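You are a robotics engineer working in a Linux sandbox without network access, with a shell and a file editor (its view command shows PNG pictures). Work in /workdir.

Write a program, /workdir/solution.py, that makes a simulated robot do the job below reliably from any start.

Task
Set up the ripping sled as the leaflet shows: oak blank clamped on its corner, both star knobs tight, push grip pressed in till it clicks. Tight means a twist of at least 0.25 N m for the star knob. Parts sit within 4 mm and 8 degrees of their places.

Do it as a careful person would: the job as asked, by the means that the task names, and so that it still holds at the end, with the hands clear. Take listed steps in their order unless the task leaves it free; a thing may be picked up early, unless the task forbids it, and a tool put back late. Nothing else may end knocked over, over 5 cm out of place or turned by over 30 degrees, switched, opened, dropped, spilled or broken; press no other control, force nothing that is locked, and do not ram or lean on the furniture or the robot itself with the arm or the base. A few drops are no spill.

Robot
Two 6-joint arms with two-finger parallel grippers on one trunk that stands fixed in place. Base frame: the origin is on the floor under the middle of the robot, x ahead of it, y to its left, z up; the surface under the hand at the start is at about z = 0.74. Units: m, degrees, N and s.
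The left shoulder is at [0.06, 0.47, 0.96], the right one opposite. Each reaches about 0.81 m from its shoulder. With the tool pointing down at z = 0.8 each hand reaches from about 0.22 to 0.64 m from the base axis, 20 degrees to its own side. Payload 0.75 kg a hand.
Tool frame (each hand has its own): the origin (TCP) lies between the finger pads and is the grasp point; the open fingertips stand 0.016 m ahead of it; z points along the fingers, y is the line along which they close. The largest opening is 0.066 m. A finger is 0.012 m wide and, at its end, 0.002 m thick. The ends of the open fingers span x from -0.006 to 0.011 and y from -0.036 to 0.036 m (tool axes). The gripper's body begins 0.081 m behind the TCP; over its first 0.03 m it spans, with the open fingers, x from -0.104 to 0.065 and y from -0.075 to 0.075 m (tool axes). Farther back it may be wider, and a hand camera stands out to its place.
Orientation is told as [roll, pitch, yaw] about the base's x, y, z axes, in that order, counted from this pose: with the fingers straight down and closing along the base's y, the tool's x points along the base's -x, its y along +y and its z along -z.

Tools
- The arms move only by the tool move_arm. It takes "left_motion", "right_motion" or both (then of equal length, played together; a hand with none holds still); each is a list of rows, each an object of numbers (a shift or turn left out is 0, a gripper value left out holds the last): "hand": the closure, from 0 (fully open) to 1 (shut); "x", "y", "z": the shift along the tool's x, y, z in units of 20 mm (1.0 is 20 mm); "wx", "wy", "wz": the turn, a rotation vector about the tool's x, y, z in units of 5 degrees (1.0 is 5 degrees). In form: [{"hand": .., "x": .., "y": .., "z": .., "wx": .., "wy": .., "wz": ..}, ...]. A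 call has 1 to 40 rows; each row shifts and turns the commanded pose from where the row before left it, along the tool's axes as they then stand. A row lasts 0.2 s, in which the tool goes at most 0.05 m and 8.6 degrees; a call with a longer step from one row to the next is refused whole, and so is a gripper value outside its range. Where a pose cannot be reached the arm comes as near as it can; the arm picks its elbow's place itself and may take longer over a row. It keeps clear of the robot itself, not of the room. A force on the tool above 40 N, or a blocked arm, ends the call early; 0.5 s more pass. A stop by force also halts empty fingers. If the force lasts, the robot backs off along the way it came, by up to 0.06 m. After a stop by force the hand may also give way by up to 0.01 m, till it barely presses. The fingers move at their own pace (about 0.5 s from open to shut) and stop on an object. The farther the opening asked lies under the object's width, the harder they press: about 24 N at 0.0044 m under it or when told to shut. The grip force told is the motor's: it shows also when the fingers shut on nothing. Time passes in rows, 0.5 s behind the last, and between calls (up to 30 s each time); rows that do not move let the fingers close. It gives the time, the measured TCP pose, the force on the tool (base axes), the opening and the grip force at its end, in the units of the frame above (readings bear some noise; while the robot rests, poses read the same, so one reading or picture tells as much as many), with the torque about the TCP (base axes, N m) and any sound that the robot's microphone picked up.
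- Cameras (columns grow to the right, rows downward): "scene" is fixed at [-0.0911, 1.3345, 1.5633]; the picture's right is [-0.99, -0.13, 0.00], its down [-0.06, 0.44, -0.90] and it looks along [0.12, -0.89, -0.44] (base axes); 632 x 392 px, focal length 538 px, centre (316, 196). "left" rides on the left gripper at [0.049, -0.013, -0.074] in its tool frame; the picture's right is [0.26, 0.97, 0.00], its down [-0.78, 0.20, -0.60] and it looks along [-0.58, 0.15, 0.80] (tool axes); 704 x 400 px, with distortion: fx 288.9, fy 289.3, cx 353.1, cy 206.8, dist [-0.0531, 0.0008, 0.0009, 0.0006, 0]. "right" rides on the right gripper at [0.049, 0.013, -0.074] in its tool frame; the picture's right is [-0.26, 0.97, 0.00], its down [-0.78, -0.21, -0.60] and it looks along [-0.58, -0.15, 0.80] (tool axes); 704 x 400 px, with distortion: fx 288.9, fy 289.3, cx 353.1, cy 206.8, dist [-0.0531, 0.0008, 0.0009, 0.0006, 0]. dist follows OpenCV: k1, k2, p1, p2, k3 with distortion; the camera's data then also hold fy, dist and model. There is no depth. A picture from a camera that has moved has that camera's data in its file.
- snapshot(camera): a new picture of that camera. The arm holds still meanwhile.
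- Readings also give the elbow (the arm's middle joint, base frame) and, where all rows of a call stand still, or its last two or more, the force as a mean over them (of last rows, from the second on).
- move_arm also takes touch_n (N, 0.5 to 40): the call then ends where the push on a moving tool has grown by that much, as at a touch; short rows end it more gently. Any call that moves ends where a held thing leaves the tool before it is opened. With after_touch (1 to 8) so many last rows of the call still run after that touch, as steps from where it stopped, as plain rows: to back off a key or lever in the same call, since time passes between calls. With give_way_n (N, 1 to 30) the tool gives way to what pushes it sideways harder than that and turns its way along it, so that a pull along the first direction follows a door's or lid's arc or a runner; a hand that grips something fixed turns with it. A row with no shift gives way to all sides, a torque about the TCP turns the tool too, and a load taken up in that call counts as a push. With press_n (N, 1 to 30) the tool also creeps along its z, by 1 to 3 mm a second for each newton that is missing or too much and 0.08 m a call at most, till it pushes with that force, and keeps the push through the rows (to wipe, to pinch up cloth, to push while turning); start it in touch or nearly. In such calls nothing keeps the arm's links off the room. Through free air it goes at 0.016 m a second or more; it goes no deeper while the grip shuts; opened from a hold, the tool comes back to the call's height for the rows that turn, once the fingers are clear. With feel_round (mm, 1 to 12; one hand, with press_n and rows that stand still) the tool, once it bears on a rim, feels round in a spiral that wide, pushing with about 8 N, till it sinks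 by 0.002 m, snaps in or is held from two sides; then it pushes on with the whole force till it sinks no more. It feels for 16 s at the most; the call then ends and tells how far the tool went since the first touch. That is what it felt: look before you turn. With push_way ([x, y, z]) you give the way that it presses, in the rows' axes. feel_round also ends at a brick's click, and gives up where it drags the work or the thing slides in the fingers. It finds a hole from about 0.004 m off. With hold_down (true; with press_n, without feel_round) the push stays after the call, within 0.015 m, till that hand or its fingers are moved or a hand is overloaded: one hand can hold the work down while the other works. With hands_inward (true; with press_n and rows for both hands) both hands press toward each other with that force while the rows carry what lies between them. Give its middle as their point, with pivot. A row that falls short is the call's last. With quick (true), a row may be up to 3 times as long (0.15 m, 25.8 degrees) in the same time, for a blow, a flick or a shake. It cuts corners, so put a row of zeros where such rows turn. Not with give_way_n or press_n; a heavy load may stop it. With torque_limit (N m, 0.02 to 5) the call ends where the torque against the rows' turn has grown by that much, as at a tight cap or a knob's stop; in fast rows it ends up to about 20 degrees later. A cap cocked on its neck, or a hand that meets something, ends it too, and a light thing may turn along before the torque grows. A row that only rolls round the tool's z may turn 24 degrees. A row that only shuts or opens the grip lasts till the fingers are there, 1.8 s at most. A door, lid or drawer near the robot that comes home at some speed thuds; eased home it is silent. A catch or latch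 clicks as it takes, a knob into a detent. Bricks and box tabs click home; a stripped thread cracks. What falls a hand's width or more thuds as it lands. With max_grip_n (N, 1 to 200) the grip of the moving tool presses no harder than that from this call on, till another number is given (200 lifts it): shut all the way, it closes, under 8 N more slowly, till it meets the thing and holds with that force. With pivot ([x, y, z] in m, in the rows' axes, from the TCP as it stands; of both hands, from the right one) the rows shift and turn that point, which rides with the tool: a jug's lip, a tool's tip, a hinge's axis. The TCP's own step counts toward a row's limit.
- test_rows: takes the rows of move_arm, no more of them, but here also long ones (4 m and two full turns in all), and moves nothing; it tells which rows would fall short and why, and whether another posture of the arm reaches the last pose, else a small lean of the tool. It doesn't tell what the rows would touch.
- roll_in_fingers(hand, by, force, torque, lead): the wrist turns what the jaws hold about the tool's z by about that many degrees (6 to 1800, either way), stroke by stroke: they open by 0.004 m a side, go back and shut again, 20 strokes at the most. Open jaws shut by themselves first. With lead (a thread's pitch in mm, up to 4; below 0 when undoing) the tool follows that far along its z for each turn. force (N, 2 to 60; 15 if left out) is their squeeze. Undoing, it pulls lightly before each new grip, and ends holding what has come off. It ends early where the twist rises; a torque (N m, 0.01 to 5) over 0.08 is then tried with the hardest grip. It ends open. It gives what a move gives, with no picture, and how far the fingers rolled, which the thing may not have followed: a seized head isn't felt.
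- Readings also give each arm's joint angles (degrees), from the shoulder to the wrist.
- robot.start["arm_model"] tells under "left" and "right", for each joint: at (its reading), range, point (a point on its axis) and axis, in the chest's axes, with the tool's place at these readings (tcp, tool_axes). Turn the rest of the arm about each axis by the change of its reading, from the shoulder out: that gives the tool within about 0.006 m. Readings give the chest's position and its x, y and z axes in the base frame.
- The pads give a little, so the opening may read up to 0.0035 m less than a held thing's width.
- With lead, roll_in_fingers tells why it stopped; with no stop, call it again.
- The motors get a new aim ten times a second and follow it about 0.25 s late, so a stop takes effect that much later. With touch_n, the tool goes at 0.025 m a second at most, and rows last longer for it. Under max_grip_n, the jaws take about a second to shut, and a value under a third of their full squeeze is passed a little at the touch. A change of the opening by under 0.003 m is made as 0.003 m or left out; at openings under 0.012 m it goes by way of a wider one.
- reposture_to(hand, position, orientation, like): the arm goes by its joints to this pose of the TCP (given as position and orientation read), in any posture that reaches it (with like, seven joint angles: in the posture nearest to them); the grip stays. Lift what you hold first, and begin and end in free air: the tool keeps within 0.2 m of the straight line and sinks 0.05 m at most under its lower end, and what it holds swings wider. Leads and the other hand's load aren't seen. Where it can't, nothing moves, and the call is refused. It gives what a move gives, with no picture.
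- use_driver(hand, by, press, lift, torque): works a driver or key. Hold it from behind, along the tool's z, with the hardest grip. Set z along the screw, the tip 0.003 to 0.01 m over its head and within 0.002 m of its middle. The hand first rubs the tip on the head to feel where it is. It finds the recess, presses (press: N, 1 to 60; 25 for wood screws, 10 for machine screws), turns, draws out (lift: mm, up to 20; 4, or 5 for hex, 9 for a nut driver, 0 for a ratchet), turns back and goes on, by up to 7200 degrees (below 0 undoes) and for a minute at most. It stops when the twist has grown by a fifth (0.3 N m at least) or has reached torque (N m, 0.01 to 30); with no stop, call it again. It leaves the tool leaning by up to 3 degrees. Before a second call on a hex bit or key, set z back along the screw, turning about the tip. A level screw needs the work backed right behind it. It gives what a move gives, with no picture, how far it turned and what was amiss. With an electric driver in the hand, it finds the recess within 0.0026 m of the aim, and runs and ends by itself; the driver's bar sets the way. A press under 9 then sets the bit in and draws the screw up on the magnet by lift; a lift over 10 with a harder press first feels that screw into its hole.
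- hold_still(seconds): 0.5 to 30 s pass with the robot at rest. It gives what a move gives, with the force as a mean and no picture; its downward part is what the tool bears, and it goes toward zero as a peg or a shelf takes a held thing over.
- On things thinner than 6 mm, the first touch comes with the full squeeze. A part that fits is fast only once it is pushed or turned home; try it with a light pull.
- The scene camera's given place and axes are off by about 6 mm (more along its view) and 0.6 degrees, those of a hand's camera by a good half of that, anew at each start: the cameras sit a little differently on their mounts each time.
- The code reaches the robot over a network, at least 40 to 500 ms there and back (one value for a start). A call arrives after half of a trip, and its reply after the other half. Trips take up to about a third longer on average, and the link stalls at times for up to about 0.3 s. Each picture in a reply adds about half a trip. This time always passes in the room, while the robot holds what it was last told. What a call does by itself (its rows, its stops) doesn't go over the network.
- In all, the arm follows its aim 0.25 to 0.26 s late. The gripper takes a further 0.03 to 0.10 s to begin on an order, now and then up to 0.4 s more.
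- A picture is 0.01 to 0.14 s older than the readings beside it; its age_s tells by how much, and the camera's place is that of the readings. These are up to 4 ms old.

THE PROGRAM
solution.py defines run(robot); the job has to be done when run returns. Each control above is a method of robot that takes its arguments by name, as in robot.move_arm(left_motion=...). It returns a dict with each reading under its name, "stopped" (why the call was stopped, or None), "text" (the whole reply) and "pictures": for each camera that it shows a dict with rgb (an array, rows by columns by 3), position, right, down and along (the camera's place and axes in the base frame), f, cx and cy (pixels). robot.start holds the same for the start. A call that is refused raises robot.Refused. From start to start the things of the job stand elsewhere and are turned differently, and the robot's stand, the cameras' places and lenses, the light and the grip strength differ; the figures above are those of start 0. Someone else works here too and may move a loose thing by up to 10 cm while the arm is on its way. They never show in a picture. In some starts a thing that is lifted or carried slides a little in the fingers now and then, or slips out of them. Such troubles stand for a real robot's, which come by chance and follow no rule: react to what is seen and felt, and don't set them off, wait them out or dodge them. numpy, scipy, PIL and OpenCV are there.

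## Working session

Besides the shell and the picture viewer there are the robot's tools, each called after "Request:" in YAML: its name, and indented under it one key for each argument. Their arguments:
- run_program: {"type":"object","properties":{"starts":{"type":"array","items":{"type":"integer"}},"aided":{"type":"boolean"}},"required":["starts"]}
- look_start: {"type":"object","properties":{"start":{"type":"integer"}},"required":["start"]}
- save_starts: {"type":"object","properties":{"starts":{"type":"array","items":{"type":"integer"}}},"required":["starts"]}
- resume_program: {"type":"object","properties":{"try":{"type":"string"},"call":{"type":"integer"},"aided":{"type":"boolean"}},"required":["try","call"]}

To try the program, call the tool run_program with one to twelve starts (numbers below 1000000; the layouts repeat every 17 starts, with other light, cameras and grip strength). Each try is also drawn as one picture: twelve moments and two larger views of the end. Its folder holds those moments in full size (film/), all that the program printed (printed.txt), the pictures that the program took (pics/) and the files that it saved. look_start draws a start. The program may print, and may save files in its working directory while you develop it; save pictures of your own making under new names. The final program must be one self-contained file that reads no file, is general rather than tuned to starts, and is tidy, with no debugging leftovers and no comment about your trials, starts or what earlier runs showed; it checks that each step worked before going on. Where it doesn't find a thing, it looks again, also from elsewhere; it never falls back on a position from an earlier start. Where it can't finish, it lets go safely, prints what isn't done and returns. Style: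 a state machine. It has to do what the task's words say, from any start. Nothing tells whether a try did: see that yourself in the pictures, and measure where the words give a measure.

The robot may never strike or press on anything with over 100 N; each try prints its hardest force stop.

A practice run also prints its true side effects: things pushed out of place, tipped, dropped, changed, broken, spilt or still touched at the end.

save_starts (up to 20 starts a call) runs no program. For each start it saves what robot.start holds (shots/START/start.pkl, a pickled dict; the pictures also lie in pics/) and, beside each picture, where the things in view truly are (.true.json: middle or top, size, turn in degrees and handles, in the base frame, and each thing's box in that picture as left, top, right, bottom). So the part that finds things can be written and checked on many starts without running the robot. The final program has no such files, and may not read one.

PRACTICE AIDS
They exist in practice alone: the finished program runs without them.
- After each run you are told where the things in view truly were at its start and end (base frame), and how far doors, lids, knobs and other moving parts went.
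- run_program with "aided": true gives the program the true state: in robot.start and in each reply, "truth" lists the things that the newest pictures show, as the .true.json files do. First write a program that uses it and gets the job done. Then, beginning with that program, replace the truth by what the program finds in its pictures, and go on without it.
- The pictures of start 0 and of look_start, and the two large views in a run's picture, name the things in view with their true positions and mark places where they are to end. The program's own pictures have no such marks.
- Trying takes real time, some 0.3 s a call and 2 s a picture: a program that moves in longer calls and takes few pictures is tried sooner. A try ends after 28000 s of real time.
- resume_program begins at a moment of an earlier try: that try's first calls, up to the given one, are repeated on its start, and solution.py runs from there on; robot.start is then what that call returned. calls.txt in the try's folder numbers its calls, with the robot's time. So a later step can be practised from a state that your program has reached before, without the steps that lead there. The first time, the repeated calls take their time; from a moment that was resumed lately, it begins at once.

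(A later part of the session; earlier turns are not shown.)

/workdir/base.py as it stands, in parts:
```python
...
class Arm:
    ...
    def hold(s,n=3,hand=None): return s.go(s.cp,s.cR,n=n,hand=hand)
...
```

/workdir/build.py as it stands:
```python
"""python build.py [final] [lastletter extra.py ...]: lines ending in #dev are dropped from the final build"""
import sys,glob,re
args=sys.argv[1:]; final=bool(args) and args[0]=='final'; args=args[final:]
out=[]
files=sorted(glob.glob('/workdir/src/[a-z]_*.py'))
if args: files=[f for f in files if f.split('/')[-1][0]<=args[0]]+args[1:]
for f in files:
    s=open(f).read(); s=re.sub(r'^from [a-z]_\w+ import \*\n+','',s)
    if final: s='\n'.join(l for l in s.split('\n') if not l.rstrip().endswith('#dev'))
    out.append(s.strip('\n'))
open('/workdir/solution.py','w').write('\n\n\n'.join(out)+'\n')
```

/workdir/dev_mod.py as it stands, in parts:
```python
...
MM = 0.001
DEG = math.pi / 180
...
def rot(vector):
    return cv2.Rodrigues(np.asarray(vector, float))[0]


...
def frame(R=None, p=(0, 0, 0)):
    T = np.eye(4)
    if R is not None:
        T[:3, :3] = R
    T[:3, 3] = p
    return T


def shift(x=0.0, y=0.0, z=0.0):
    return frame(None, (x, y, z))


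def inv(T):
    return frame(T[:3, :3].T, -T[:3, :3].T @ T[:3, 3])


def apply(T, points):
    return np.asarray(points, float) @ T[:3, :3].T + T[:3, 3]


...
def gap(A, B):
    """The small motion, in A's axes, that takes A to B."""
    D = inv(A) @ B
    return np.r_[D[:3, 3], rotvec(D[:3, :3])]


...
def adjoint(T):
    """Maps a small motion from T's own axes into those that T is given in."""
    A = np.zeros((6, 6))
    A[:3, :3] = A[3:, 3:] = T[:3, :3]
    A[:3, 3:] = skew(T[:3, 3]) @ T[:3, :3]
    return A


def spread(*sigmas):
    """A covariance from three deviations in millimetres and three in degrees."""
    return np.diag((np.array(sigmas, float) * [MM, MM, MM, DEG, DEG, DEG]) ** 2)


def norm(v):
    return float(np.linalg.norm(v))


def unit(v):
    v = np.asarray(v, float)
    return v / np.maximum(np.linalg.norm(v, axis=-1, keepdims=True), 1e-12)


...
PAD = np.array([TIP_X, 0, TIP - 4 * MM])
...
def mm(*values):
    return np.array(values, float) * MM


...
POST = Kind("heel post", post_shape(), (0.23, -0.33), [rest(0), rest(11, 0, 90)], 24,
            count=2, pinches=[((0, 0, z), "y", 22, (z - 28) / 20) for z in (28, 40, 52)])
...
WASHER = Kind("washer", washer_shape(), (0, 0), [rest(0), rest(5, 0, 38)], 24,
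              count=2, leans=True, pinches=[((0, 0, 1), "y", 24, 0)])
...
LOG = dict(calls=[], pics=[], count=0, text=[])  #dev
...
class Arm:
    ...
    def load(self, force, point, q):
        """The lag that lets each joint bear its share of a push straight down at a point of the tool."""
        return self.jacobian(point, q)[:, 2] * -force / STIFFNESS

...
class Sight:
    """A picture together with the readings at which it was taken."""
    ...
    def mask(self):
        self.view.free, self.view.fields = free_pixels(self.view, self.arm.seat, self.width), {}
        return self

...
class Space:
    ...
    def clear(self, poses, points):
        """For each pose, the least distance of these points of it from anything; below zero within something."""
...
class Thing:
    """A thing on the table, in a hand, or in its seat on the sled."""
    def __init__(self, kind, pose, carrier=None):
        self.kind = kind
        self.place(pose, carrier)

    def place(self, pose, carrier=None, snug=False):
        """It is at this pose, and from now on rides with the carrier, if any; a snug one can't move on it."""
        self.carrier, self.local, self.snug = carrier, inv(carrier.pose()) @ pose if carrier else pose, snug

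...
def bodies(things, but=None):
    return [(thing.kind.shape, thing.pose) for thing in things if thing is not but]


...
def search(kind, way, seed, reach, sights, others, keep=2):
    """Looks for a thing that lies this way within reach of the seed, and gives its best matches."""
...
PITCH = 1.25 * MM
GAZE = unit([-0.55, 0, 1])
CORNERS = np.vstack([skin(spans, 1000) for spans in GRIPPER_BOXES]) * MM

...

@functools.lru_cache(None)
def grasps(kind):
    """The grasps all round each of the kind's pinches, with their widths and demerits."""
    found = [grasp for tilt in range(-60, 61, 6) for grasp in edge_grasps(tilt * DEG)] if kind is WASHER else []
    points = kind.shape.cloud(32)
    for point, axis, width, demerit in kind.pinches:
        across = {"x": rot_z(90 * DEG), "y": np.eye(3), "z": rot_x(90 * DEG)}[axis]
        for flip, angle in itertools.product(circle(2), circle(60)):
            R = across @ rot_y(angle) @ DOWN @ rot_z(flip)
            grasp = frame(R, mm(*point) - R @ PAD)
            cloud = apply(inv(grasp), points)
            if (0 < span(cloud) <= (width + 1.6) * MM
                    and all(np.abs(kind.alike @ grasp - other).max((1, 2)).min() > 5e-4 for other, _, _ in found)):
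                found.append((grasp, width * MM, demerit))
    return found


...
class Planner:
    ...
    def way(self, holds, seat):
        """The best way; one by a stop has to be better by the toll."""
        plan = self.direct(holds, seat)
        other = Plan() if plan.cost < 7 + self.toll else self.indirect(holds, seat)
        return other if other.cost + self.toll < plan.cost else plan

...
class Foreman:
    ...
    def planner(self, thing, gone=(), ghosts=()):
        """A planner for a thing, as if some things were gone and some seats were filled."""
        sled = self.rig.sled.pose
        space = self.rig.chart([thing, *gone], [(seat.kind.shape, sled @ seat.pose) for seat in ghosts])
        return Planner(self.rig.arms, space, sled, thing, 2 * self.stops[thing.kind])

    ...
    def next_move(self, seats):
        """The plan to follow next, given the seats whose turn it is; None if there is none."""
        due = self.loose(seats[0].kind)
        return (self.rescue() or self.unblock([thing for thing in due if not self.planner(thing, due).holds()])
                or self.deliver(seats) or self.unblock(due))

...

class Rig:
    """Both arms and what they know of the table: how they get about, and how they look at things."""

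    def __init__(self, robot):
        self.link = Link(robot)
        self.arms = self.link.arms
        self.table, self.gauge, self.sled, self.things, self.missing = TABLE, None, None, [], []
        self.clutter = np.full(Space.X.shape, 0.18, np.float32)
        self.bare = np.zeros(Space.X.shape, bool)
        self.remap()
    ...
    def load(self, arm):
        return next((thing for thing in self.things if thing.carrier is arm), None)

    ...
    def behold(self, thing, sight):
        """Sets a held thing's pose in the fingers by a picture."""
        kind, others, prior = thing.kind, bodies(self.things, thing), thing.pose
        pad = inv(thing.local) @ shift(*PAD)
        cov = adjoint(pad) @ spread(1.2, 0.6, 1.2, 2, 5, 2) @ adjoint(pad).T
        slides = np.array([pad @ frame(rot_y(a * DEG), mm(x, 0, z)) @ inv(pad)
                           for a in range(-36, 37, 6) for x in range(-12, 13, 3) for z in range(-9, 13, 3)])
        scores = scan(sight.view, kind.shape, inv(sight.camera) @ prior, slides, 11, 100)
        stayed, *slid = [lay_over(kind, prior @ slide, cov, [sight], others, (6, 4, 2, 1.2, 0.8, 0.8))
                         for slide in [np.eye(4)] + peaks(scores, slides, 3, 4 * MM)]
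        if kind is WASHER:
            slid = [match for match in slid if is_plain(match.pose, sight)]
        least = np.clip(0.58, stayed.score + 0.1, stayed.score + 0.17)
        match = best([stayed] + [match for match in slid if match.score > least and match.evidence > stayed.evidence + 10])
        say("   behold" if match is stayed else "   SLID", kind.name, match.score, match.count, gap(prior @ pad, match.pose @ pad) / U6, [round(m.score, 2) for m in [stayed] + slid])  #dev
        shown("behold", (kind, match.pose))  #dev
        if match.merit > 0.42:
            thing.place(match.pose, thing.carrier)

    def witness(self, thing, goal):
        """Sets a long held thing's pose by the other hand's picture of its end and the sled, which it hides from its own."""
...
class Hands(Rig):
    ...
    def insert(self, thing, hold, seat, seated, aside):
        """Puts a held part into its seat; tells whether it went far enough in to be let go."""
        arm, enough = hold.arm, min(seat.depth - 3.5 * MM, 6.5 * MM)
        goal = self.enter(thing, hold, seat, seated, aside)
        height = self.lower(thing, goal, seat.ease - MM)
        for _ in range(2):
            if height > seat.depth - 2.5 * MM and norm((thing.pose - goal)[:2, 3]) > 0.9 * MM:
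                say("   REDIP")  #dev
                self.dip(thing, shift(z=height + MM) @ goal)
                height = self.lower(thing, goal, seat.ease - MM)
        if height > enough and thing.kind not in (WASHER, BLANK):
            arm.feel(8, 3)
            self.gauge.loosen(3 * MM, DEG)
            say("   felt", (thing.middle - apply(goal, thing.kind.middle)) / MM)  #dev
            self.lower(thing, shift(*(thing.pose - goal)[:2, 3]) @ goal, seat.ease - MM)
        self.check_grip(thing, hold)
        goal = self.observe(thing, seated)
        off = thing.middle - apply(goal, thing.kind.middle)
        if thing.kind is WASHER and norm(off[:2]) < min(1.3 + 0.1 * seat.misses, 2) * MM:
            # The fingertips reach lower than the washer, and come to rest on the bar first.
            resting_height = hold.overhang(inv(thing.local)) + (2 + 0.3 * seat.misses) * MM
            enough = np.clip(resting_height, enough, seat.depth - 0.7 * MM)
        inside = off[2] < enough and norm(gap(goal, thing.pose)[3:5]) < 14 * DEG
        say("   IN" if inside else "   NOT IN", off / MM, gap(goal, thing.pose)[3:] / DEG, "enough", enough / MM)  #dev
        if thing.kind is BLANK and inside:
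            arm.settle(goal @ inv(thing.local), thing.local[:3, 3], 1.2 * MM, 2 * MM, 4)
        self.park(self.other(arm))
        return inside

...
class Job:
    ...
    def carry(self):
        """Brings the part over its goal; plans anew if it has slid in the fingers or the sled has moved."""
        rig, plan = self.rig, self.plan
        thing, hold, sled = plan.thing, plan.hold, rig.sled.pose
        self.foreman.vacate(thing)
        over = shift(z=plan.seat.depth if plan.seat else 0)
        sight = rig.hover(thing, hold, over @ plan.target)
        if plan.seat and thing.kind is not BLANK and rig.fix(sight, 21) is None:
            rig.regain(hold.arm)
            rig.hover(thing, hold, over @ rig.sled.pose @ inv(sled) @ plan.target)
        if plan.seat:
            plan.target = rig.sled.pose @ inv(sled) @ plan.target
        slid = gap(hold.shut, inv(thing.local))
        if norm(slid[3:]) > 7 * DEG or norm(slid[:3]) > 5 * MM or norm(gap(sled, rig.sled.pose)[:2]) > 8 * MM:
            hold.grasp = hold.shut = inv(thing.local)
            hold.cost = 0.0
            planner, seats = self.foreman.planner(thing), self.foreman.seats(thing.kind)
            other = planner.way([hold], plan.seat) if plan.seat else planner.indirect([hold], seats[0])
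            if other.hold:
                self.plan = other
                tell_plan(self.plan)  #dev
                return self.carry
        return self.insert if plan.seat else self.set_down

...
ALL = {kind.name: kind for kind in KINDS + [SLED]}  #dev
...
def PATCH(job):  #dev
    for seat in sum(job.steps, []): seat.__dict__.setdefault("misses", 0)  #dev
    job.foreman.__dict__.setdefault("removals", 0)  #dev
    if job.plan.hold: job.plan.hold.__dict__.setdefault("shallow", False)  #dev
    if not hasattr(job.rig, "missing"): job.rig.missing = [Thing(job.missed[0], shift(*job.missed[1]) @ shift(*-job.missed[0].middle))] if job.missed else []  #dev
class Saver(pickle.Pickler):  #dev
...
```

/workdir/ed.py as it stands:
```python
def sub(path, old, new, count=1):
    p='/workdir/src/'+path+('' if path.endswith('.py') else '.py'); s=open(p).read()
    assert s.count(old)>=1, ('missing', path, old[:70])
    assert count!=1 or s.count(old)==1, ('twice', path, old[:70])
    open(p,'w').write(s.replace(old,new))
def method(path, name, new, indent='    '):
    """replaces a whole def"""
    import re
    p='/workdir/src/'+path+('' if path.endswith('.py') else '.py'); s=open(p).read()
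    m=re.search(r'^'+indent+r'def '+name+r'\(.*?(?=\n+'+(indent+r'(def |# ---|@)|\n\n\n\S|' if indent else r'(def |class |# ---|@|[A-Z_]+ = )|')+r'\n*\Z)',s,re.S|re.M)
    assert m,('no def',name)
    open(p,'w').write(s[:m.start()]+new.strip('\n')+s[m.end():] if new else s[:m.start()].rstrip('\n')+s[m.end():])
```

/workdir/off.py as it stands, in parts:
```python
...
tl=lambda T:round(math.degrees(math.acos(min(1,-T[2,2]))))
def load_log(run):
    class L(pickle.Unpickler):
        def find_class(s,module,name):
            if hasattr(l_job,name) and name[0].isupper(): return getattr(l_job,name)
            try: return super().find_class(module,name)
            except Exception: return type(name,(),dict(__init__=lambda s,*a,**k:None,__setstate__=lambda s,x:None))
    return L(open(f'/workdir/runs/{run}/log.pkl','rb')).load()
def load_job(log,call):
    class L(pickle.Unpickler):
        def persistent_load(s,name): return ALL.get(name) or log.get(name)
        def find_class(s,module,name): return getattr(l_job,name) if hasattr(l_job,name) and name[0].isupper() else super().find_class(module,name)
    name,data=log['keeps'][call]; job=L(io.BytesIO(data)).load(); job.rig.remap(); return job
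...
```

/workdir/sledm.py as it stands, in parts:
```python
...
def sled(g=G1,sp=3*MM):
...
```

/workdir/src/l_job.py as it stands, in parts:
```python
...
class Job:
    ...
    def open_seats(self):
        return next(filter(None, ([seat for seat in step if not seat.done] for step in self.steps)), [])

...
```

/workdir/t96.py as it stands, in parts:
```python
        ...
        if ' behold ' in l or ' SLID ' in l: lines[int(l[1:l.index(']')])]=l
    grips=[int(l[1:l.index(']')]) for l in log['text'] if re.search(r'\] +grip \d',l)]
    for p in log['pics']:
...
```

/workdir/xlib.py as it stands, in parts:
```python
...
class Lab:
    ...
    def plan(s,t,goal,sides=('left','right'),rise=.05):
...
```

```bash
cd /workdir; cp -r src old_src19; cat > e5.py <<'EOF'
from ed import *
sub('i_plan','''GAZE = unit([-0.55, 0, 1])
''','''EYE = mm(49, 0, -74)
GAZE = unit([-0.55, 0, 1])
''')
sub('i_plan','''@functools.lru_cache(None)
def grasps(kind):''','''def blindness(kind, grasp):
    """A demerit for a grasp in which the hand's camera sees a washer edge on, or a heel post end on."""
    facing = abs(unit(apply(grasp, EYE) - kind.middle)[2])
    if kind is POST:
        return 2.5 * max(1 - math.acos(facing) / (14 * DEG), 0)
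    return 12 * max(0.6 - facing, 0) if kind is WASHER else 0


@functools.lru_cache(None)
def grasps(kind):''')
sub('i_plan','''                found.append((grasp, width * MM, demerit))
    return found
''','''                found.append((grasp, width * MM, demerit))
    return [(grasp, width, demerit + blindness(kind, grasp)) for grasp, width, demerit in found]
''')
sub('j_rig','''class Rig:
''','''def centred(local):
    """A rod's pose in the tool's frame, set right so that its axis lies midway between the pads."""
    axis = local[:3, 2]
    point = local[:3, 3] + axis * ((PAD - local[:3, 3]) @ axis)
    return frame(rot(np.cross(axis, unit(axis * [1, 0, 1]))), point * [1, 0, 1]) @ shift(*-point) @ local


class Rig:
''')
sub('j_rig','''        """Sets a held thing's pose in the fingers by a picture."""
        kind, others, prior = thing.kind, bodies(self.things, thing), thing.pose
        pad = inv(thing.local) @ shift(*PAD)
        cov = adjoint(pad) @ spread(1.2, 0.6, 1.2, 2, 5, 2) @ adjoint(pad).T
''','''        """Sets a held thing's pose in the fingers by a picture, and notes whether it could be made out."""
        kind, others = thing.kind, bodies(self.things, thing)
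        local, play = (centred(thing.local), 0.7) if kind is POST else (thing.local, 2)
        prior, pad = thing.carrier.pose() @ local, inv(local) @ shift(*PAD)
        cov = adjoint(pad) @ spread(1.2, 0.3 * play, 1.2, play, 5, play) @ adjoint(pad).T
''')
sub('j_rig','''        if match.merit > 0.42:
            thing.place(match.pose, thing.carrier)

    def witness''','''        thing.seen = match.merit > 0.42
        if thing.seen:
            thing.place(match.pose, thing.carrier)

    def witness''')
sub('h_find','''        self.kind = kind
        self.place(pose, carrier)
''','''        self.kind, self.seen = kind, True
        self.place(pose, carrier)
''')
sub('l_job','''        slid = gap(hold.shut, inv(thing.local))
        if norm(slid[3:]) > 7 * DEG or norm(slid[:3]) > 5 * MM or norm(gap(sled, rig.sled.pose)[:2]) > 8 * MM:
''','''        slid = gap(hold.shut, inv(thing.local))
        # A washer that has missed its stud may have tipped in the fingers; the table sets it level again.
        tipped = thing.kind is WASHER and plan.seat and self.tries and not thing.seen
        if tipped or norm(slid[3:]) > 7 * DEG or norm(slid[:3]) > 5 * MM or norm(gap(sled, rig.sled.pose)[:2]) > 8 * MM:
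''')
sub('l_job','''planner.way([hold], plan.seat) if plan.seat else planner.indirect''','''planner.way([hold], plan.seat) if plan.seat and not tipped else planner.indirect''')
sub('k_hands','''        inside = off[2] < enough and norm(gap(goal, thing.pose)[3:5]) < 14 * DEG
''','''        beside = thing.kind is WASHER and norm(off[:2]) > 3 * MM
        inside = off[2] < enough and norm(gap(goal, thing.pose)[3:5]) < 14 * DEG and not beside
''')
sub('z_dev','''    job.foreman.__dict__.setdefault("removals", 0)  #dev
''','''    job.foreman.__dict__.setdefault("removals", 0)  #dev
    for thing in job.rig.things: thing.__dict__.setdefault("seen", True)  #dev
''')
EOF
./py e5.py; python build.py; ./py lint.py; cp solution.py dev_mod.py; cat > t98.py <<'EOF'
"""replay chains of behold for one kind: t98.py MODULE kind RUN..."""
import sys, types, importlib, pickle, numpy as np, cv2, math, re
S=importlib.import_module(sys.argv[1]); globals().update({k:v for k,v in vars(S).items() if not k.startswith('__')})
want=sys.argv[2]; LOG['pics'].append(dict(tag='',items=[]))
for run in sys.argv[3:]:
    log=pickle.load(open(f'runs/{run}/log.pkl','rb'))
    lines={int(l[1:l.index(']')]):l for l in log['text'] if ' behold ' in l or ' SLID ' in l}
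    grips=[int(l[1:l.index(']')]) for l in log['text'] if re.search(r'\] +grip \d',l)]; last=None
    for p in log['pics']:
        if p['n'] not in lines or not p['items'] or want not in p['items'][0][0]: continue
        name,pose=p['items'][0]; g=max(x for x in grips if x<=p['n'])
        arm=types.SimpleNamespace(q=p['q'],width=p['w'],seat=p['seat'],camera=lambda q,c=p['cam']:c,pose=lambda t=p['tool']:t)
        s=Sight(arm,dict(p['meta'],rgb=cv2.imdecode(p['jpg'],1)[...,::-1].copy())).mask()
        things=[Thing(ALL[n],T) for n,T in p['things']]
        thing=min((t for t in things if t.kind.name==name),key=lambda t:norm(t.pose[:3,3]-pose[:3,3]))
        rig=Rig.__new__(Rig); rig.things=things
        thing.place(p['tool']@local if g==last else thing.pose,arm); LOG['text'].clear(); rig.behold(thing,s); local,last=thing.local,g
        print(run[-3:],p['n'],'foot new-old (tool)',np.round((local-inv(p['tool'])@pose)[:3,3]/MM,1),'foot',np.round(local[:3,3]/MM,1),'old',lines[p['n']].split(name)[1].split()[0],LOG['text'][-1][4:90],flush=True)
EOF
./py t98.py dev_mod post 055_start199 037_start154 044_start165 055_start198
```

```text
unused ['rebuild', 'os', 'persistent_id', 'persistent_load']
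unknown attrs ['BINS', 'CELL', 'FAR', 'LAYER', 'LIFT', 'MOST_REMOVALS', 'MOST_SEARCHES', 'MOST_STATES', 'MOST_STOPS', 'MOST_TROUBLES', 'SCATTER', 'X', '__dict__']
long lines []
199 272 foot new-old (tool) [-1.4  2.4 -0. ] foot [-6.8 -0.8 38.3] old 0.62    behold heel post 0.57 143 [-0.1 -0.4  0.8  0.6  0.4  0.2] [0.57, 0.57, 0.51, 0.43]
199 274 foot new-old (tool) [-1.4  4.8 -0.1] foot [-6.9 -0.9 38.7] old 0.70    behold heel post 0.50 138 [-0.2 -0.3  0.3  1.   0.1  0.4] [0.5, 0.52, 0.42, 0.52]
199 314 foot new-old (tool) [-1.8  6.7 -0.1] foot [-7.1 -0.3 38.1] old 0.72    behold heel post 0.54 144 [-0.2 -0.1 -0.6  0.2  0.2  0.1] [0.54, 0.5, 0.53, 0.44]
199 319 foot new-old (tool) [-2.1  7.5 -0.1] foot [-6.9  0.3 37.1] old 0.51    behold heel post 0.60 138 [ 0.1  0.3 -1.1  0.   0.1  0. ] [0.6, 0.49, 0.6, 0.42]
199 321 foot new-old (tool) [-3.5  7.5  0.1] foot [-6.4 -0.4 36.9] old 0.66    behold heel post 0.65 140 [ 0.4 -0.1 -0.2  0.6  0.2  0.2] [0.65, 0.65, 0.48, 0.47]
199 323 foot new-old (tool) [-2.1  7.1 -0.4] foot [-6.3 -0.4 36.1] old 0.62    behold heel post 0.62 139 [ 0.2 -0.1 -0.7  0.5 -0.1  0.2] [0.62, 0.62, 0.48, 0.46]
199 364 foot new-old (tool) [-4.3  5.9 -0.5] foot [-10.3  -1.6  34.6] old 0.55    SLID heel post 0.73 146 [-2.1 -0.6 -0.6  2.1 -4.6  1. ] [0.61, 0.73, 0.61, 0.44]
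199 369 foot new-old (tool) [1.1 6.8 1.9] foot [-6.5 -0.6 35.9] old 0.58    behold heel post 0.61 132 [ 2.4 -0.   0.5  1.2  3.5  0.6] [0.61, 0.61, 0.45, 0.62]
199 371 foot new-old (tool) [2.1 6.8 1.7] foot [-6.1 -0.8 35.4] old 0.61    behold heel post 0.60 132 [ 0.4 -0.1 -0.6  1.4  0.1  0.6] [0.6, 0.53, 0.41, 0.48]
199 410 foot new-old (tool) [2.3 6.7 1.4] foot [-6.  -0.7 34.7] old 0.62    behold heel post 0.67 125 [ 0.1 -0.  -0.6  1.4  0.   0.6] [0.67, 0.57, 0.49, 0.46]
199 415 foot new-old (tool) [2.2 6.8 2. ] foot [-6.  -0.8 34.9] old 0.60    behold heel post 0.66 125 [-0.1 -0.1  0.2  1.5 -0.   0.6] [0.66, 0.5, 0.66, 0.53]
199 417 foot new-old (tool) [2.8 6.9 2. ] foot [-5.9 -0.7 34.8] old 0.61    behold heel post 0.61 128 [ 0.1 -0.1 -0.1  1.4  0.1  0.6] [0.61, 0.49, 0.42, 0.55]
199 459 foot new-old (tool) [0.2 6.6 0.6] foot [-5.9 -0.7 34.8] old 0.52    behold heel post 0.45 154 [ 0.7  0.  -0.2  0.9 -3.6  0.4] [0.45, 0.42, 0.47, 0.39]
199 464 foot new-old (tool) [-3.4  6.4 -2.2] foot [-9.1 -0.9 32.3] old 0.52    SLID heel post 0.59 141 [-0.7 -0.3 -1.4  1.3 -6.3  0.6] [0.26, 0.49, 0.59, 0.4]
199 466 foot new-old (tool) [-1.3  6.8 -0.9] foot [-7.  -0.2 33.7] old 0.56    behold heel post 0.47 152 [1.3 0.1 0.9 0.7 2.2 0.4] [0.47, 0.47, 0.37, 0.4]
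199 495 foot new-old (tool) [6.2 5.5 4.4] foot [-4.9 -1.  34.9] old 0.72    behold heel post 0.49 156 [ 1.3 -0.3  0.9  1.5  2.2  0.8] [0.49, 0.49, 0.39, 0.39]
199 500 foot new-old (tool) [6.1 4.8 3.4] foot [-5.  -1.4 35.2] old 0.44    behold heel post 0.56 157 [-0.1 -0.5  0.3  1.9 -0.   0.7] [0.56, 0.47, 0.43, 0.43]
199 502 foot new-old (tool) [6.2 4.6 2.9] foot [-5.  -1.4 35.2] old 0.61    behold heel post 0.46 158 [-0.1 -0.5  0.3  1.8 -0.   0.7] [0.46, 0.42, 0.45, 0.53]
199 504 foot new-old (tool) [5.3 3.6 2.2] foot [-5.  -1.4 35.2] old 0.71    behold heel post 0.39 155 [ 0.3 -0.5  0.9  1.8  1.1  0.6] [0.39, 0.42, 0.45, 0.41]
199 527 foot new-old (tool) [-1.2  7.5 -2.2] foot [-9.6  0.1 31.7] old 0.70    SLID heel post 0.59 147 [-1.8  0.3 -2.2  0.4 -7.2  0.4] [0.37, 0.46, 0.37, 0.59]
199 548 foot new-old (tool) [-0.   0.1  0.1] foot [-26.    0.   38.3] old 0.74    behold heel post 0.73 138 [-0.1 -0.1 -0.6 -0.1 -0.4 -0.1] [0.73, 0.73, 0.71, 0.72]
199 550 foot new-old (tool) [-0.1  0.   0.1] foot [-26.2   0.2  37.8] old 0.67    behold heel post 0.67 138 [-0.1 -0.  -0.4 -0.2 -0.1 -0.2] [0.67, 0.67, 0.65, 0.67]
199 563 foot new-old (tool) [-0. -0.  0.] foot [-26.2   0.2  37.9] old 0.72    behold heel post 0.73 137 [-0.  -0.  -0.1 -0.3  0.2 -0.3] [0.73, 0.73, 0.7, 0.72]
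154 298 foot new-old (tool) [-0.7  1.8 -0.3] foot [-7.1 -0.2 37.7] old 0.64    behold heel post 0.65 134 [ 1.1  0.2 -0.1  0.7  0.4  0.3] [0.65, 0.65, 0.56, 0.65]
154 300 foot new-old (tool) [-1.9  5.1 -0. ] foot [-7.  -0.3 37.6] old 0.57    behold heel post 0.65 135 [ 0.1  0.1 -0.1  0.7  0.1  0.3] [0.65, 0.65, 0.52, 0.52]
154 318 foot new-old (tool) [-0.5  9.4  0.3] foot [-6.1  0.3 36.7] old 0.73    behold heel post 0.73 137 [ 0.4  0.1 -1.  -0.4  1.  -0.2] [0.73, 0.73, 0.68, 0.51]
154 322 foot new-old (tool) [-0.9 10.4 -0.2] foot [-5.7  0.2 35.8] old 0.77    behold heel post 0.75 136 [ 0.4  0.1 -0.9 -0.3 -0.1 -0.1] [0.75, 0.75, 0.58, 0.65]
154 324 foot new-old (tool) [-0.8 10.3 -0.2] foot [-5.7  0.2 35.9] old 0.82    behold heel post 0.82 136 [-0.   0.1  0.1 -0.2  0.1 -0.1] [0.82, 0.82, 0.61, 0.62]
154 326 foot new-old (tool) [-2.  10.8  0.5] foot [-6.   0.2 35.8] old 0.73    behold heel post 0.82 137 [-0.2  0.1 -0.1 -0.2 -0.2 -0.1] [0.82, 0.82, 0.63, 0.64]
154 348 foot new-old (tool) [-0.  -0.1  0. ] foot [-10.9   0.1  36.9] old 0.80    behold heel post 0.79 149 [-0.8  0.1  0.4  0.  -0.2  0. ] [0.79, 0.79, 0.74, 0.55]
154 350 foot new-old (tool) [-0.  -0.1 -0. ] foot [-11.    0.1  36.9] old 0.77    behold heel post 0.78 148 [-0.1  0.1  0.  -0.  -0.1 -0. ] [0.78, 0.78, 0.59, 0.55]
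154 364 foot new-old (tool) [-0.  -0.1 -0. ] foot [-11.    0.1  36.7] old 0.74    behold heel post 0.73 148 [ 0.   0.1 -0.1  0.  -0.   0. ] [0.73, 0.73, 0.56, 0.51]
154 404 foot new-old (tool) [0. 0. 0.] foot [-24.9  -0.2  11.9] old 0.66    behold heel post 0.66 197 [-0.7 -0.  -0.1 -0.   0.5  0.4] [0.66, 0.56, 0.66, 0.51]
154 427 foot new-old (tool) [-0.  -0.1 -0. ] foot [-19.1   0.1  31.6] old 0.78    behold heel post 0.78 134 [-1.3  0.1  1.2 -0.  -0.3 -0. ] [0.78, 0.78, 0.77, 0.63]
154 429 foot new-old (tool) [-0.  -0.1 -0. ] foot [-19.3   0.1  31.4] old 0.73    behold heel post 0.74 134 [-0.1  0.1 -0.1 -0.  -0.1 -0. ] [0.74, 0.74, 0.74, 0.46]
154 434 foot new-old (tool) [-0.  -0.1 -0. ] foot [-19.3   0.2  31.5] old 0.73    behold heel post 0.73 134 [-0.   0.1  0.1 -0.   0.  -0.1] [0.73, 0.73, 0.46, 0.36]
165 286 foot new-old (tool) [-0.9  0.8 -0.4] foot [-9.6 -0.4 37.5] old 0.65    behold heel post 0.62 113 [-0.1 -0.4  0.6 -0.1 -1.   0. ] [0.62, 0.62, 0.54, 0.5]
165 288 foot new-old (tool) [-1.   0.9 -0.5] foot [-9.5 -0.6 38.7] old 0.54    behold heel post 0.60 130 [-0.2 -0.6  1.  -0.1  0.7  0.1] [0.6, 0.6, 0.6, 0.59]
165 304 foot new-old (tool) [7.7 3.8 4.5] foot [-9.5 -0.6 38.7] old 0.74    behold heel post 0.47 125 [ 0.3 -0.4  0.6 -0.6  0.6 -0.2] [0.47, 0.47, 0.4, 0.29]
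165 331 foot new-old (tool) [ 0.1  0.  -0. ] foot [-26.   -0.3  39.9] old 0.72    behold heel post 0.72 137 [1.8 0.1 0.5 0.4 0.5 0.4] [0.72, 0.7, 0.71, 0.72]
165 333 foot new-old (tool) [0.2 0.3 0.3] foot [-26.2  -0.5  39.4] old 0.67    behold heel post 0.66 137 [-0.1  0.  -0.3  0.5 -0.3  0.5] [0.66, 0.66, 0.65, 0.65]
165 358 foot new-old (tool) [ 0.1 -0.1 -0.1] foot [-26.    0.2  39.5] old 0.66    behold heel post 0.66 139 [ 0.1  0.1 -0.  -0.1  0.3 -0.1] [0.66, 0.66, 0.49, 0.65]
198 278 foot new-old (tool) [0. 0. 0.] foot [ 2.1  0.  39.6] old 0.58    behold heel post 0.58 119 [ 0.3 -0.   0.6 -0.1  0.2  0. ] [0.58, 0.58, 0.48, 0.29]
198 280 foot new-old (tool) [-0.  0.  0.] foot [ 2.3  0.1 39.4] old 0.65    behold heel post 0.66 117 [ 0.2  0.  -0.2 -0.1 -0.  -0. ] [0.66, 0.66, 0.55, 0.3]
198 294 foot new-old (tool) [ 0.   0.  -0.1] foot [ 2.1  0.  39.6] old 0.55    behold heel post 0.53 118 [-0.1 -0.   0.2 -0.2 -0.3  0. ] [0.53, 0.53, 0.36, 0.45]
198 318 foot new-old (tool) [-0.  -0.   0.1] foot [-6.5 -0.3 40.7] old 0.77    behold heel post 0.76 115 [-0.2  0.1  0.6  0.7 -0.   0.2] [0.76, 0.76, 0.71, 0.43]
198 320 foot new-old (tool) [-0.  -0.   0.1] foot [-6.5 -0.4 41. ] old 0.73    behold heel post 0.72 115 [-0.1  0.1  0.2  0.8  0.   0.3] [0.72, 0.72, 0.48, 0.39]
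198 334 foot new-old (tool) [ 0.  -0.   0.1] foot [-6.5 -0.3 41. ] old 0.73    behold heel post 0.73 114 [0.  0.1 0.  0.7 0.1 0.2] [0.73, 0.73, 0.46, 0.68]
```

```bash
cd /workdir; cat > e6.py <<'EOF'
from ed import *
sub('i_plan',"2.5 * max(1 - math.acos(facing) / (14 * DEG), 0)","4 * max(1 - math.acos(facing) / (16 * DEG), 0)")
EOF
./py e6.py; cat > t99.py <<'EOF'
from off import *
import re
for run in sys.argv[2:]:
    log=load_log(run)
    for l in log['text']:
        if re.search(r'PLAN (%s)'%sys.argv[1],l):
            n=int(l[1:l.index(']')]); job=load_job(log,n); job.foreman.__dict__.setdefault('removals',0)
            if log['keeps'][n][0]!='fetch': continue
            old=job.plan; p=job.foreman.next_move(job.open_seats())
            f=lambda p:'%s %s tilt %d %s %d view %d cost %.1f'%(p.thing.kind.name,p.hold.arm.side,tl(p.thing.pose@p.hold.grasp),'>' if p.seat else '~',tl(p.target@p.hold.grasp),math.degrees(math.acos(abs(unit(apply(p.hold.grasp,EYE)-p.thing.kind.middle)[2]))),p.cost) if p else None
            if f(old)!=f(p): print(run[-3:],n,f(old),'=>',f(p),flush=True)
EOF
(./py t99.py "heel post|washer" 055_start195 055_start196 055_start197 047_start183 047_start184 047_start185 > v/o1.txt 2>&1 &); time ./py t99.py "heel post|washer" 055_start198 055_start199 055_start200 047_start186 047_start187 047_start188; sleep 10; cat v/o1.txt
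```

```text
198 301 heel post right tilt 18 > 18 view 10 cost 0.6 => heel post right tilt 18 > 18 view 50 cost 0.9
199 259 heel post right tilt 24 > 24 view 4 cost 1.1 => heel post right tilt 24 > 24 view 56 cost 1.7
200 416 heel post right tilt 36 > 36 view 9 cost 2.5 => heel post right tilt 36 > 36 view 69 cost 3.4
186 348 heel post right tilt 36 > 36 view 9 cost 2.6 => heel post right tilt 36 > 36 view 69 cost 3.3
187 337 heel post right tilt 42 > 42 view 15 cost 3.6 => heel post right tilt 42 > 42 view 15 cost 3.7
188 280 heel post right tilt 24 > 24 view 4 cost 1.2 => heel post right tilt 24 > 24 view 56 cost 2.0
188 314 heel post right tilt 24 ~ 24 view 4 cost 7.9 => heel post right tilt 0 ~ 0 view 30 cost 8.1
195 280 heel post right tilt 24 > 24 view 4 cost 1.1 => heel post right tilt 24 > 24 view 56 cost 1.7
195 304 heel post right tilt 24 > 24 view 4 cost 1.1 => heel post right tilt 24 > 24 view 56 cost 1.7
195 575 washer right tilt 48 > 48 view 74 cost 8.9 => washer right tilt 42 > 42 view 12 cost 9.1
196 305 heel post right tilt 36 > 36 view 9 cost 2.5 => heel post right tilt 36 > 36 view 69 cost 3.4
197 598 washer right tilt 21 > 60 view 85 cost 15.9 => washer right tilt 21 > 60 view 85 cost 22.2
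197 628 washer right tilt 42 > 42 view 68 cost 12.8 => washer right tilt 42 > 42 view 68 cost 15.6
183 387 heel post right tilt 36 > 36 view 9 cost 2.5 => heel post right tilt 36 > 36 view 69 cost 3.4
183 550 washer right tilt 3 > 0 view 28 cost 0.6 => washer right tilt 3 > 0 view 28 cost 0.4
184 331 heel post right tilt 18 > 18 view 10 cost 1.0 => heel post right tilt 24 > 24 view 56 cost 1.5
real	1m32.306s
user	1m27.145s
sys	0m0.996s
```

```bash
cd /workdir; python build.py; ./py lint.py | tail -1; grep -n "^RESUME" solution.py
```

```text
long lines []
2962:RESUME = None  #dev
```

Request:
run_program:
  starts: [201,202,203,204,205,206]

```text
start 201: the program ran to its end; ended at 2338 s after 1271 calls; force stops 0; side effects: none; picture: runs/056_start201/film.png
truly, at the start (base frame, m): vee block middle [0.328, 0.41, 0.755], turned 152.0 degrees; end stop middle [0.393, 0.001, 0.766], turned 3.0 degrees; heel post middle [0.285, 0.012, 0.777], turned -85.0 degrees; clamp bar middle [0.628, 0.088, 0.748], turned 2.0 degrees; washer middle [0.322, -0.26, 0.753], turned -90.0 degrees; vee block middle [0.487, 0.302, 0.755], turned 115.0 degrees; end stop middle [0.406, 0.301, 0.766], turned -177.0 degrees; heel post middle [0.448, -0.186, 0.777], turned -110.0 degrees; clamp bar middle [0.716, 0.315, 0.748], turned 141.0 degrees; washer middle [0.366, -0.262, 0.753], turned -89.0 degrees; short oak blank middle [0.341, -0.026, 0.755], turned -94.0 degrees; star knob middle [0.559, -0.186, 0.751], turned -74.0 degrees; star knob middle [0.665, -0.277, 0.751], turned 133.0 degrees; push grip middle [0.619, -0.162, 0.755], turned 157.0 degrees; ripping sled middle [0.492, 0.025, 0.79], turned -90.0 degrees
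truly, at the end (base frame, m): vee block middle [0.46, 0.091, 0.768], turned -91.0 degrees; end stop middle [0.458, -0.107, 0.773], turned 89.0 degrees; heel post middle [0.536, 0.09, 0.785], turned 78.0 degrees; clamp bar middle [0.498, 0.091, 0.818], turned -92.0 degrees; end stop middle [0.461, 0.151, 0.773], turned -91.0 degrees; heel post middle [0.534, -0.05, 0.785], turned -95.0 degrees; clamp bar middle [0.496, -0.049, 0.818], turned -91.0 degrees; washer middle [0.503, 0.091, 0.827], turned 83.0 degrees; short oak blank middle [0.459, 0.022, 0.79], turned -91.0 degrees; star knob middle [0.502, 0.091, 0.84], turned 109.0 degrees; push grip middle [0.529, 0.021, 0.787], turned 41.0 degrees; rubber ring middle [0.602, 0.432, 0.744], turned -90.0 degrees; rubber ring middle [0.602, 0.5, 0.744], turned -90.0 degrees; rubber ring middle [0.602, 0.568, 0.744], turned -90.0 degrees
The sled is set up.
[93]    SLID vee block 0.81 214 [-0.1 -0.5  7.2 -0.3 -0.5 -0.1] [0.42, 0.81, 0.81, 0.81]
[94] TROUBLE stopped in row 8 (left hand): the held thing left the tool; the commanded pose is now the measured one 
[104] TROUBLE the vee block isn't where it was 
[316] TROUBLE stopped in row 7 (right hand): the held thing left the tool; the commanded pose is now the measured one 
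[984]    TWIST 0.63 after 17.81 in all 2211.04
[1209]    TWIST 0.11 after 48.80 in all 1933.47
[1246]    TWIST 0.55 after 27.20 in all 2217.13
[1267]    TWIST 0.57 after 24.15 in all 2235.19
[1271] END cpu 251 t 2338

start 202: the program ran to its end; ended at 1953 s after 1064 calls; force stops 0; side effects: none; picture: runs/056_start202/film.png
truly, at the start (base frame, m): vee block middle [0.563, 0.194, 0.755], turned -11.0 degrees; end stop middle [0.345, 0.157, 0.766], turned -142.0 degrees; heel post middle [0.643, -0.189, 0.777], turned -75.0 degrees; clamp bar middle [0.377, 0.302, 0.748], turned 12.0 degrees; washer middle [0.327, -0.308, 0.753], turned -100.0 degrees; vee block middle [0.401, 0.399, 0.755], turned 144.0 degrees; end stop middle [0.476, 0.192, 0.766], turned -163.0 degrees; heel post middle [0.625, -0.05, 0.777], turned -76.0 degrees; clamp bar middle [0.642, 0.066, 0.748], turned -135.0 degrees; washer middle [0.378, -0.31, 0.753], turned -90.0 degrees; short oak blank middle [0.334, -0.039, 0.755], turned 77.0 degrees; star knob middle [0.327, -0.232, 0.751], turned 15.0 degrees; star knob middle [0.518, -0.241, 0.751], turned 125.0 degrees; push grip middle [0.691, -0.336, 0.755], turned -13.0 degrees; ripping sled middle [0.492, -0.025, 0.79], turned -90.0 degrees; rubber ring middle [0.538, 0.382, 0.744], turned -90.0 degrees
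truly, at the end (base frame, m): vee block middle [0.452, 0.048, 0.768], turned -88.0 degrees; end stop middle [0.458, -0.15, 0.773], turned -89.0 degrees; heel post middle [0.532, -0.09, 0.785], turned -103.0 degrees; clamp bar middle [0.489, 0.049, 0.818], turned -88.0 degrees; vee block middle [0.456, -0.092, 0.768], turned 92.0 degrees; end stop middle [0.45, 0.107, 0.773], turned 92.0 degrees; heel post middle [0.527, 0.051, 0.785], turned -59.0 degrees; clamp bar middle [0.493, -0.091, 0.818], turned -87.0 degrees; washer middle [0.494, 0.049, 0.827], turned 128.0 degrees; short oak blank middle [0.454, -0.022, 0.79], turned -88.0 degrees; star knob middle [0.494, 0.05, 0.84], turned 99.0 degrees; star knob middle [0.498, -0.09, 0.84], turned 168.0 degrees; push grip middle [0.524, -0.02, 0.787], turned 155.0 degrees; rubber ring middle [0.538, 0.45, 0.744], turned -90.0 degrees; rubber ring middle [0.538, 0.518, 0.744], turned -90.0 degrees; rubber ring middle [0.538, 0.382, 0.744], turned -90.0 degrees
The sled is set up.
[761]    TWIST 0.52 after 35.81 in all 2246.16
[1010]    TWIST 0.10 after 48.57 in all 2086.48
[1036]    TWIST 0.53 after 30.32 in all 2222.96
[1060]    TWIST 0.64 after 21.00 in all 2267.17
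[1064] END cpu 119 t 1952

start 203: the program ran to its end; ended at 2667 s after 1503 calls; force stops 0; side effects: none; picture: runs/056_start203/film.png
truly, at the start (base frame, m): vee block middle [0.637, 0.079, 0.755], turned -40.0 degrees; end stop middle [0.493, 0.224, 0.766], turned -128.0 degrees; heel post middle [0.436, -0.181, 0.777], turned 45.0 degrees; clamp bar middle [0.406, 0.46, 0.748], turned -128.0 degrees; washer middle [0.322, -0.26, 0.753], turned -90.0 degrees; vee block middle [0.331, 0.308, 0.755], turned 76.0 degrees; end stop middle [0.573, 0.261, 0.766], turned -158.0 degrees; heel post middle [0.654, -0.1, 0.777], turned -176.0 degrees; clamp bar middle [0.484, 0.316, 0.748], turned -26.0 degrees; washer middle [0.383, -0.258, 0.753], turned -92.0 degrees; short oak blank middle [0.328, 0.039, 0.755], turned -74.0 degrees; star knob middle [0.335, -0.154, 0.751], turned -50.0 degrees; star knob middle [0.599, -0.169, 0.751], turned 20.0 degrees; push grip middle [0.596, -0.296, 0.755], turned -45.0 degrees; ripping sled middle [0.492, 0.025, 0.79], turned -90.0 degrees; rubber ring middle [0.538, 0.432, 0.744], turned -90.0 degrees
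truly, at the end (base frame, m): vee block middle [0.454, -0.045, 0.768], turned 90.0 degrees; end stop middle [0.453, 0.154, 0.773], turned -88.0 degrees; heel post middle [0.529, 0.096, 0.785], turned 16.0 degrees; clamp bar middle [0.491, 0.096, 0.818], turned -89.0 degrees; vee block middle [0.453, 0.095, 0.768], turned 90.0 degrees; end stop middle [0.455, -0.103, 0.773], turned -90.0 degrees; heel post middle [0.53, -0.044, 0.785], turned 154.0 degrees; clamp bar middle [0.492, -0.044, 0.818], turned -88.0 degrees; washer middle [0.495, 0.096, 0.827], turned 143.0 degrees; short oak blank middle [0.454, 0.024, 0.79], turned 90.0 degrees; star knob middle [0.495, 0.096, 0.84], turned -98.0 degrees; star knob middle [0.496, -0.044, 0.84], turned 29.0 degrees; push grip middle [0.524, 0.026, 0.787], turned -102.0 degrees; rubber ring middle [0.538, 0.432, 0.744], turned -90.0 degrees; rubber ring middle [0.538, 0.5, 0.744], turned -90.0 degrees; rubber ring middle [0.538, 0.568, 0.744], turned -90.0 degrees
The sled is set up.
[101] TROUBLE the vee block isn't in its seat 
[113] TROUBLE stopped in row 7 (left hand): the held thing left the tool; the commanded pose is now the measured one 
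[123] TROUBLE the vee block isn't where it was 
[397]    NOT IN [-0.1  3.1 12.6] [-3.9 -8.3  0. ] enough 6.50
[448]    NOT IN [ 5.7  9.6 12.6] [-0.8 -0.8 -0.9] enough 6.50
[498]    NOT IN [ 2.3  6.8 10.4] [-0.6 -0.5 -0.5] enough 6.50
[533] TROUBLE the push grip isn't where it was 
[1235]    TWIST 0.55 after 5.01 in all 2291.13
[1242] TROUBLE the star knob isn't where it was 
[1480]    TWIST 0.66 after 4.62 in all 2227.37
[1499]    TWIST 0.50 after 4.83 in all 2295.96
[1503] END cpu 194 t 2666

start 204: the program ran to its end; ended at 1719 s after 985 calls; force stops 0; side effects: none; picture: runs/056_start204/film.png
truly, at the start (base frame, m): vee block middle [0.354, 0.306, 0.755], turned 127.0 degrees; heel post middle [0.305, -0.371, 0.777], turned 108.0 degrees; clamp bar middle [0.601, 0.106, 0.748], turned 57.0 degrees; washer middle [0.272, -0.31, 0.753], turned -90.0 degrees; vee block middle [0.407, 0.209, 0.755], turned 29.0 degrees; heel post middle [0.547, -0.241, 0.777], turned -81.0 degrees; clamp bar middle [0.589, 0.21, 0.748], turned -169.0 degrees; washer middle [0.328, -0.31, 0.753], turned -90.0 degrees; short oak blank middle [0.328, -0.055, 0.755], turned -88.0 degrees; star knob middle [0.494, -0.236, 0.751], turned -93.0 degrees; star knob middle [0.608, -0.154, 0.751], turned 36.0 degrees; push grip middle [0.364, -0.303, 0.755], turned 150.0 degrees; ripping sled middle [0.442, -0.025, 0.79], turned -90.0 degrees; rubber ring middle [0.488, 0.382, 0.744], turned -90.0 degrees; rubber ring middle [0.552, 0.382, 0.744], turned -90.0 degrees; rubber ring middle [0.488, 0.45, 0.744], turned -90.0 degrees
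truly, at the end (base frame, m): vee block middle [0.404, 0.043, 0.768], turned 90.0 degrees; heel post middle [0.48, 0.044, 0.785], turned -10.0 degrees; clamp bar middle [0.442, -0.097, 0.818], turned -89.0 degrees; end stop middle [0.404, 0.103, 0.773], turned -90.0 degrees; heel post middle [0.48, -0.096, 0.785], turned -6.0 degrees; clamp bar middle [0.443, 0.044, 0.818], turned -89.0 degrees; washer middle [0.446, 0.043, 0.827], turned 130.0 degrees; short oak blank middle [0.405, -0.028, 0.79], turned -90.0 degrees; star knob middle [0.446, 0.044, 0.84], turned -9.0 degrees
The sled is set up.
[401]    SYNC REFUSED
[792]    TWIST 0.55 after 13.70 in all 2223.29
[965]    TWIST 0.58 after 13.87 in all 2216.49
[980]    TWIST 0.59 after 5.10 in all 2228.38
[984] END cpu 116 t 1719

start 205: the program ran to its end; ended at 2077 s after 1117 calls; force stops 0; side effects: none; picture: runs/056_start205/film.png
truly, at the start (base frame, m): vee block middle [0.322, 0.223, 0.755], turned 28.0 degrees; end stop middle [0.659, 0.033, 0.766], turned 42.0 degrees; heel post middle [0.664, -0.232, 0.777], turned -154.0 degrees; clamp bar middle [0.644, 0.1, 0.748], turned -117.0 degrees; washer middle [0.322, -0.26, 0.753], turned -90.0 degrees; vee block middle [0.342, 0.369, 0.755], turned 88.0 degrees; end stop middle [0.438, 0.259, 0.766], turned 153.0 degrees; heel post middle [0.432, -0.191, 0.777], turned 36.0 degrees; clamp bar middle [0.495, 0.272, 0.748], turned 17.0 degrees; washer middle [0.378, -0.26, 0.753], turned -90.0 degrees; short oak blank middle [0.33, -0.013, 0.755], turned -74.0 degrees; star knob middle [0.646, -0.045, 0.751], turned 11.0 degrees; star knob middle [0.538, -0.178, 0.751], turned -15.0 degrees; push grip middle [0.688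, -0.155, 0.755], turned -26.0 degrees; ripping sled middle [0.492, 0.025, 0.79], turned -90.0 degrees
truly, at the end (base frame, m): vee block middle [0.461, -0.045, 0.768], turned -89.0 degrees; end stop middle [0.461, -0.104, 0.773], turned -90.0 degrees; heel post middle [0.536, 0.095, 0.785], turned -15.0 degrees; clamp bar middle [0.497, 0.095, 0.818], turned -90.0 degrees; washer middle [0.501, 0.095, 0.827], turned 96.0 degrees; vee block middle [0.46, 0.095, 0.768], turned 91.0 degrees; end stop middle [0.459, 0.154, 0.773], turned -89.0 degrees; heel post middle [0.536, -0.044, 0.785], turned -34.0 degrees; clamp bar middle [0.498, -0.044, 0.818], turned -90.0 degrees; short oak blank middle [0.46, 0.023, 0.79], turned 91.0 degrees; star knob middle [0.501, 0.095, 0.84], turned -146.0 degrees; star knob middle [0.503, -0.045, 0.84], turned 68.0 degrees; push grip middle [0.53, 0.026, 0.787], turned 168.0 degrees; rubber ring middle [0.538, 0.432, 0.744], turned -90.0 degrees; rubber ring middle [0.538, 0.5, 0.744], turned -90.0 degrees; rubber ring middle [0.538, 0.568, 0.744], turned -90.0 degrees
The sled is set up.
[393]    SLID blank 0.84 210 [-9.8 -0.5  0.5 -1.3 -0.1  0.2] [0.73, 0.84, 0.83, 0.76]
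[484] TROUBLE the clamp bar isn't where it was 
[533] TROUBLE the clamp bar isn't in its seat 
[855]    TWIST 0.52 after 38.83 in all 2220.57
[1092]    TWIST 0.56 after 19.23 in all 2219.22
[1113]    TWIST 0.53 after 11.54 in all 2232.11
[1117] END cpu 193 t 2077

start 206: the program ran to its end; ended at 1984 s after 999 calls; force stops 0; side effects: none; picture: runs/056_start206/film.png
truly, at the start (base frame, m): vee block middle [0.552, -0.109, 0.755], turned -2.0 degrees; end stop middle [0.286, 0.077, 0.766], turned -140.0 degrees; heel post middle [0.431, -0.476, 0.777], turned 90.0 degrees; clamp bar middle [0.618, 0.088, 0.748], turned -117.0 degrees; washer middle [0.272, -0.41, 0.753], turned -90.0 degrees; vee block middle [0.291, -0.006, 0.755], turned 143.0 degrees; end stop middle [0.336, 0.156, 0.766], turned 13.0 degrees; heel post middle [0.626, -0.367, 0.777], turned 177.0 degrees; clamp bar middle [0.296, 0.252, 0.748], turned 97.0 degrees; washer middle [0.328, -0.41, 0.753], turned -90.0 degrees; short oak blank middle [0.29, -0.179, 0.755], turned -89.0 degrees; star knob middle [0.54, -0.326, 0.751], turned -52.0 degrees; star knob middle [0.587, -0.23, 0.751], turned 0.0 degrees; push grip middle [0.409, -0.33, 0.755], turned -173.0 degrees; ripping sled middle [0.442, -0.125, 0.79], turned -90.0 degrees
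truly, at the end (base frame, m): vee block middle [0.405, -0.197, 0.768], turned 91.0 degrees; end stop middle [0.407, -0.257, 0.773], turned -89.0 degrees; heel post middle [0.479, -0.056, 0.785], turned -57.0 degrees; clamp bar middle [0.441, -0.057, 0.818], turned -89.0 degrees; vee block middle [0.403, -0.058, 0.768], turned 91.0 degrees; end stop middle [0.402, 0.001, 0.773], turned -89.0 degrees; heel post middle [0.481, -0.196, 0.785], turned -86.0 degrees; clamp bar middle [0.443, -0.197, 0.818], turned -89.0 degrees; washer middle [0.448, -0.197, 0.827], turned 113.0 degrees; short oak blank middle [0.404, -0.128, 0.79], turned 91.0 degrees; star knob middle [0.448, -0.197, 0.84], turned -95.0 degrees; star knob middle [0.445, -0.057, 0.84], turned -33.0 degrees; push grip middle [0.474, -0.126, 0.787], turned -170.0 degrees; rubber ring middle [0.488, 0.282, 0.744], turned -90.0 degrees; rubber ring middle [0.552, 0.282, 0.744], turned -90.0 degrees
The sled is set up.
[93] TROUBLE the vee block isn't where it was 
[465] TROUBLE stopped in row 7 (right hand): the held thing left the tool; the commanded pose is now the measured one 
[587] TROUBLE stopped in row 7 (right hand): the held thing left the tool; the commanded pose is now the measured one 
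[752]    TWIST 0.13 after 49.25 in all 2047.28
[778]    TWIST 0.55 after 28.89 in all 2243.49
[978]    TWIST 0.53 after 31.49 in all 2236.73
[995]    TWIST 0.54 after 5.39 in all 2248.88
[999] END cpu 151 t 1984
```

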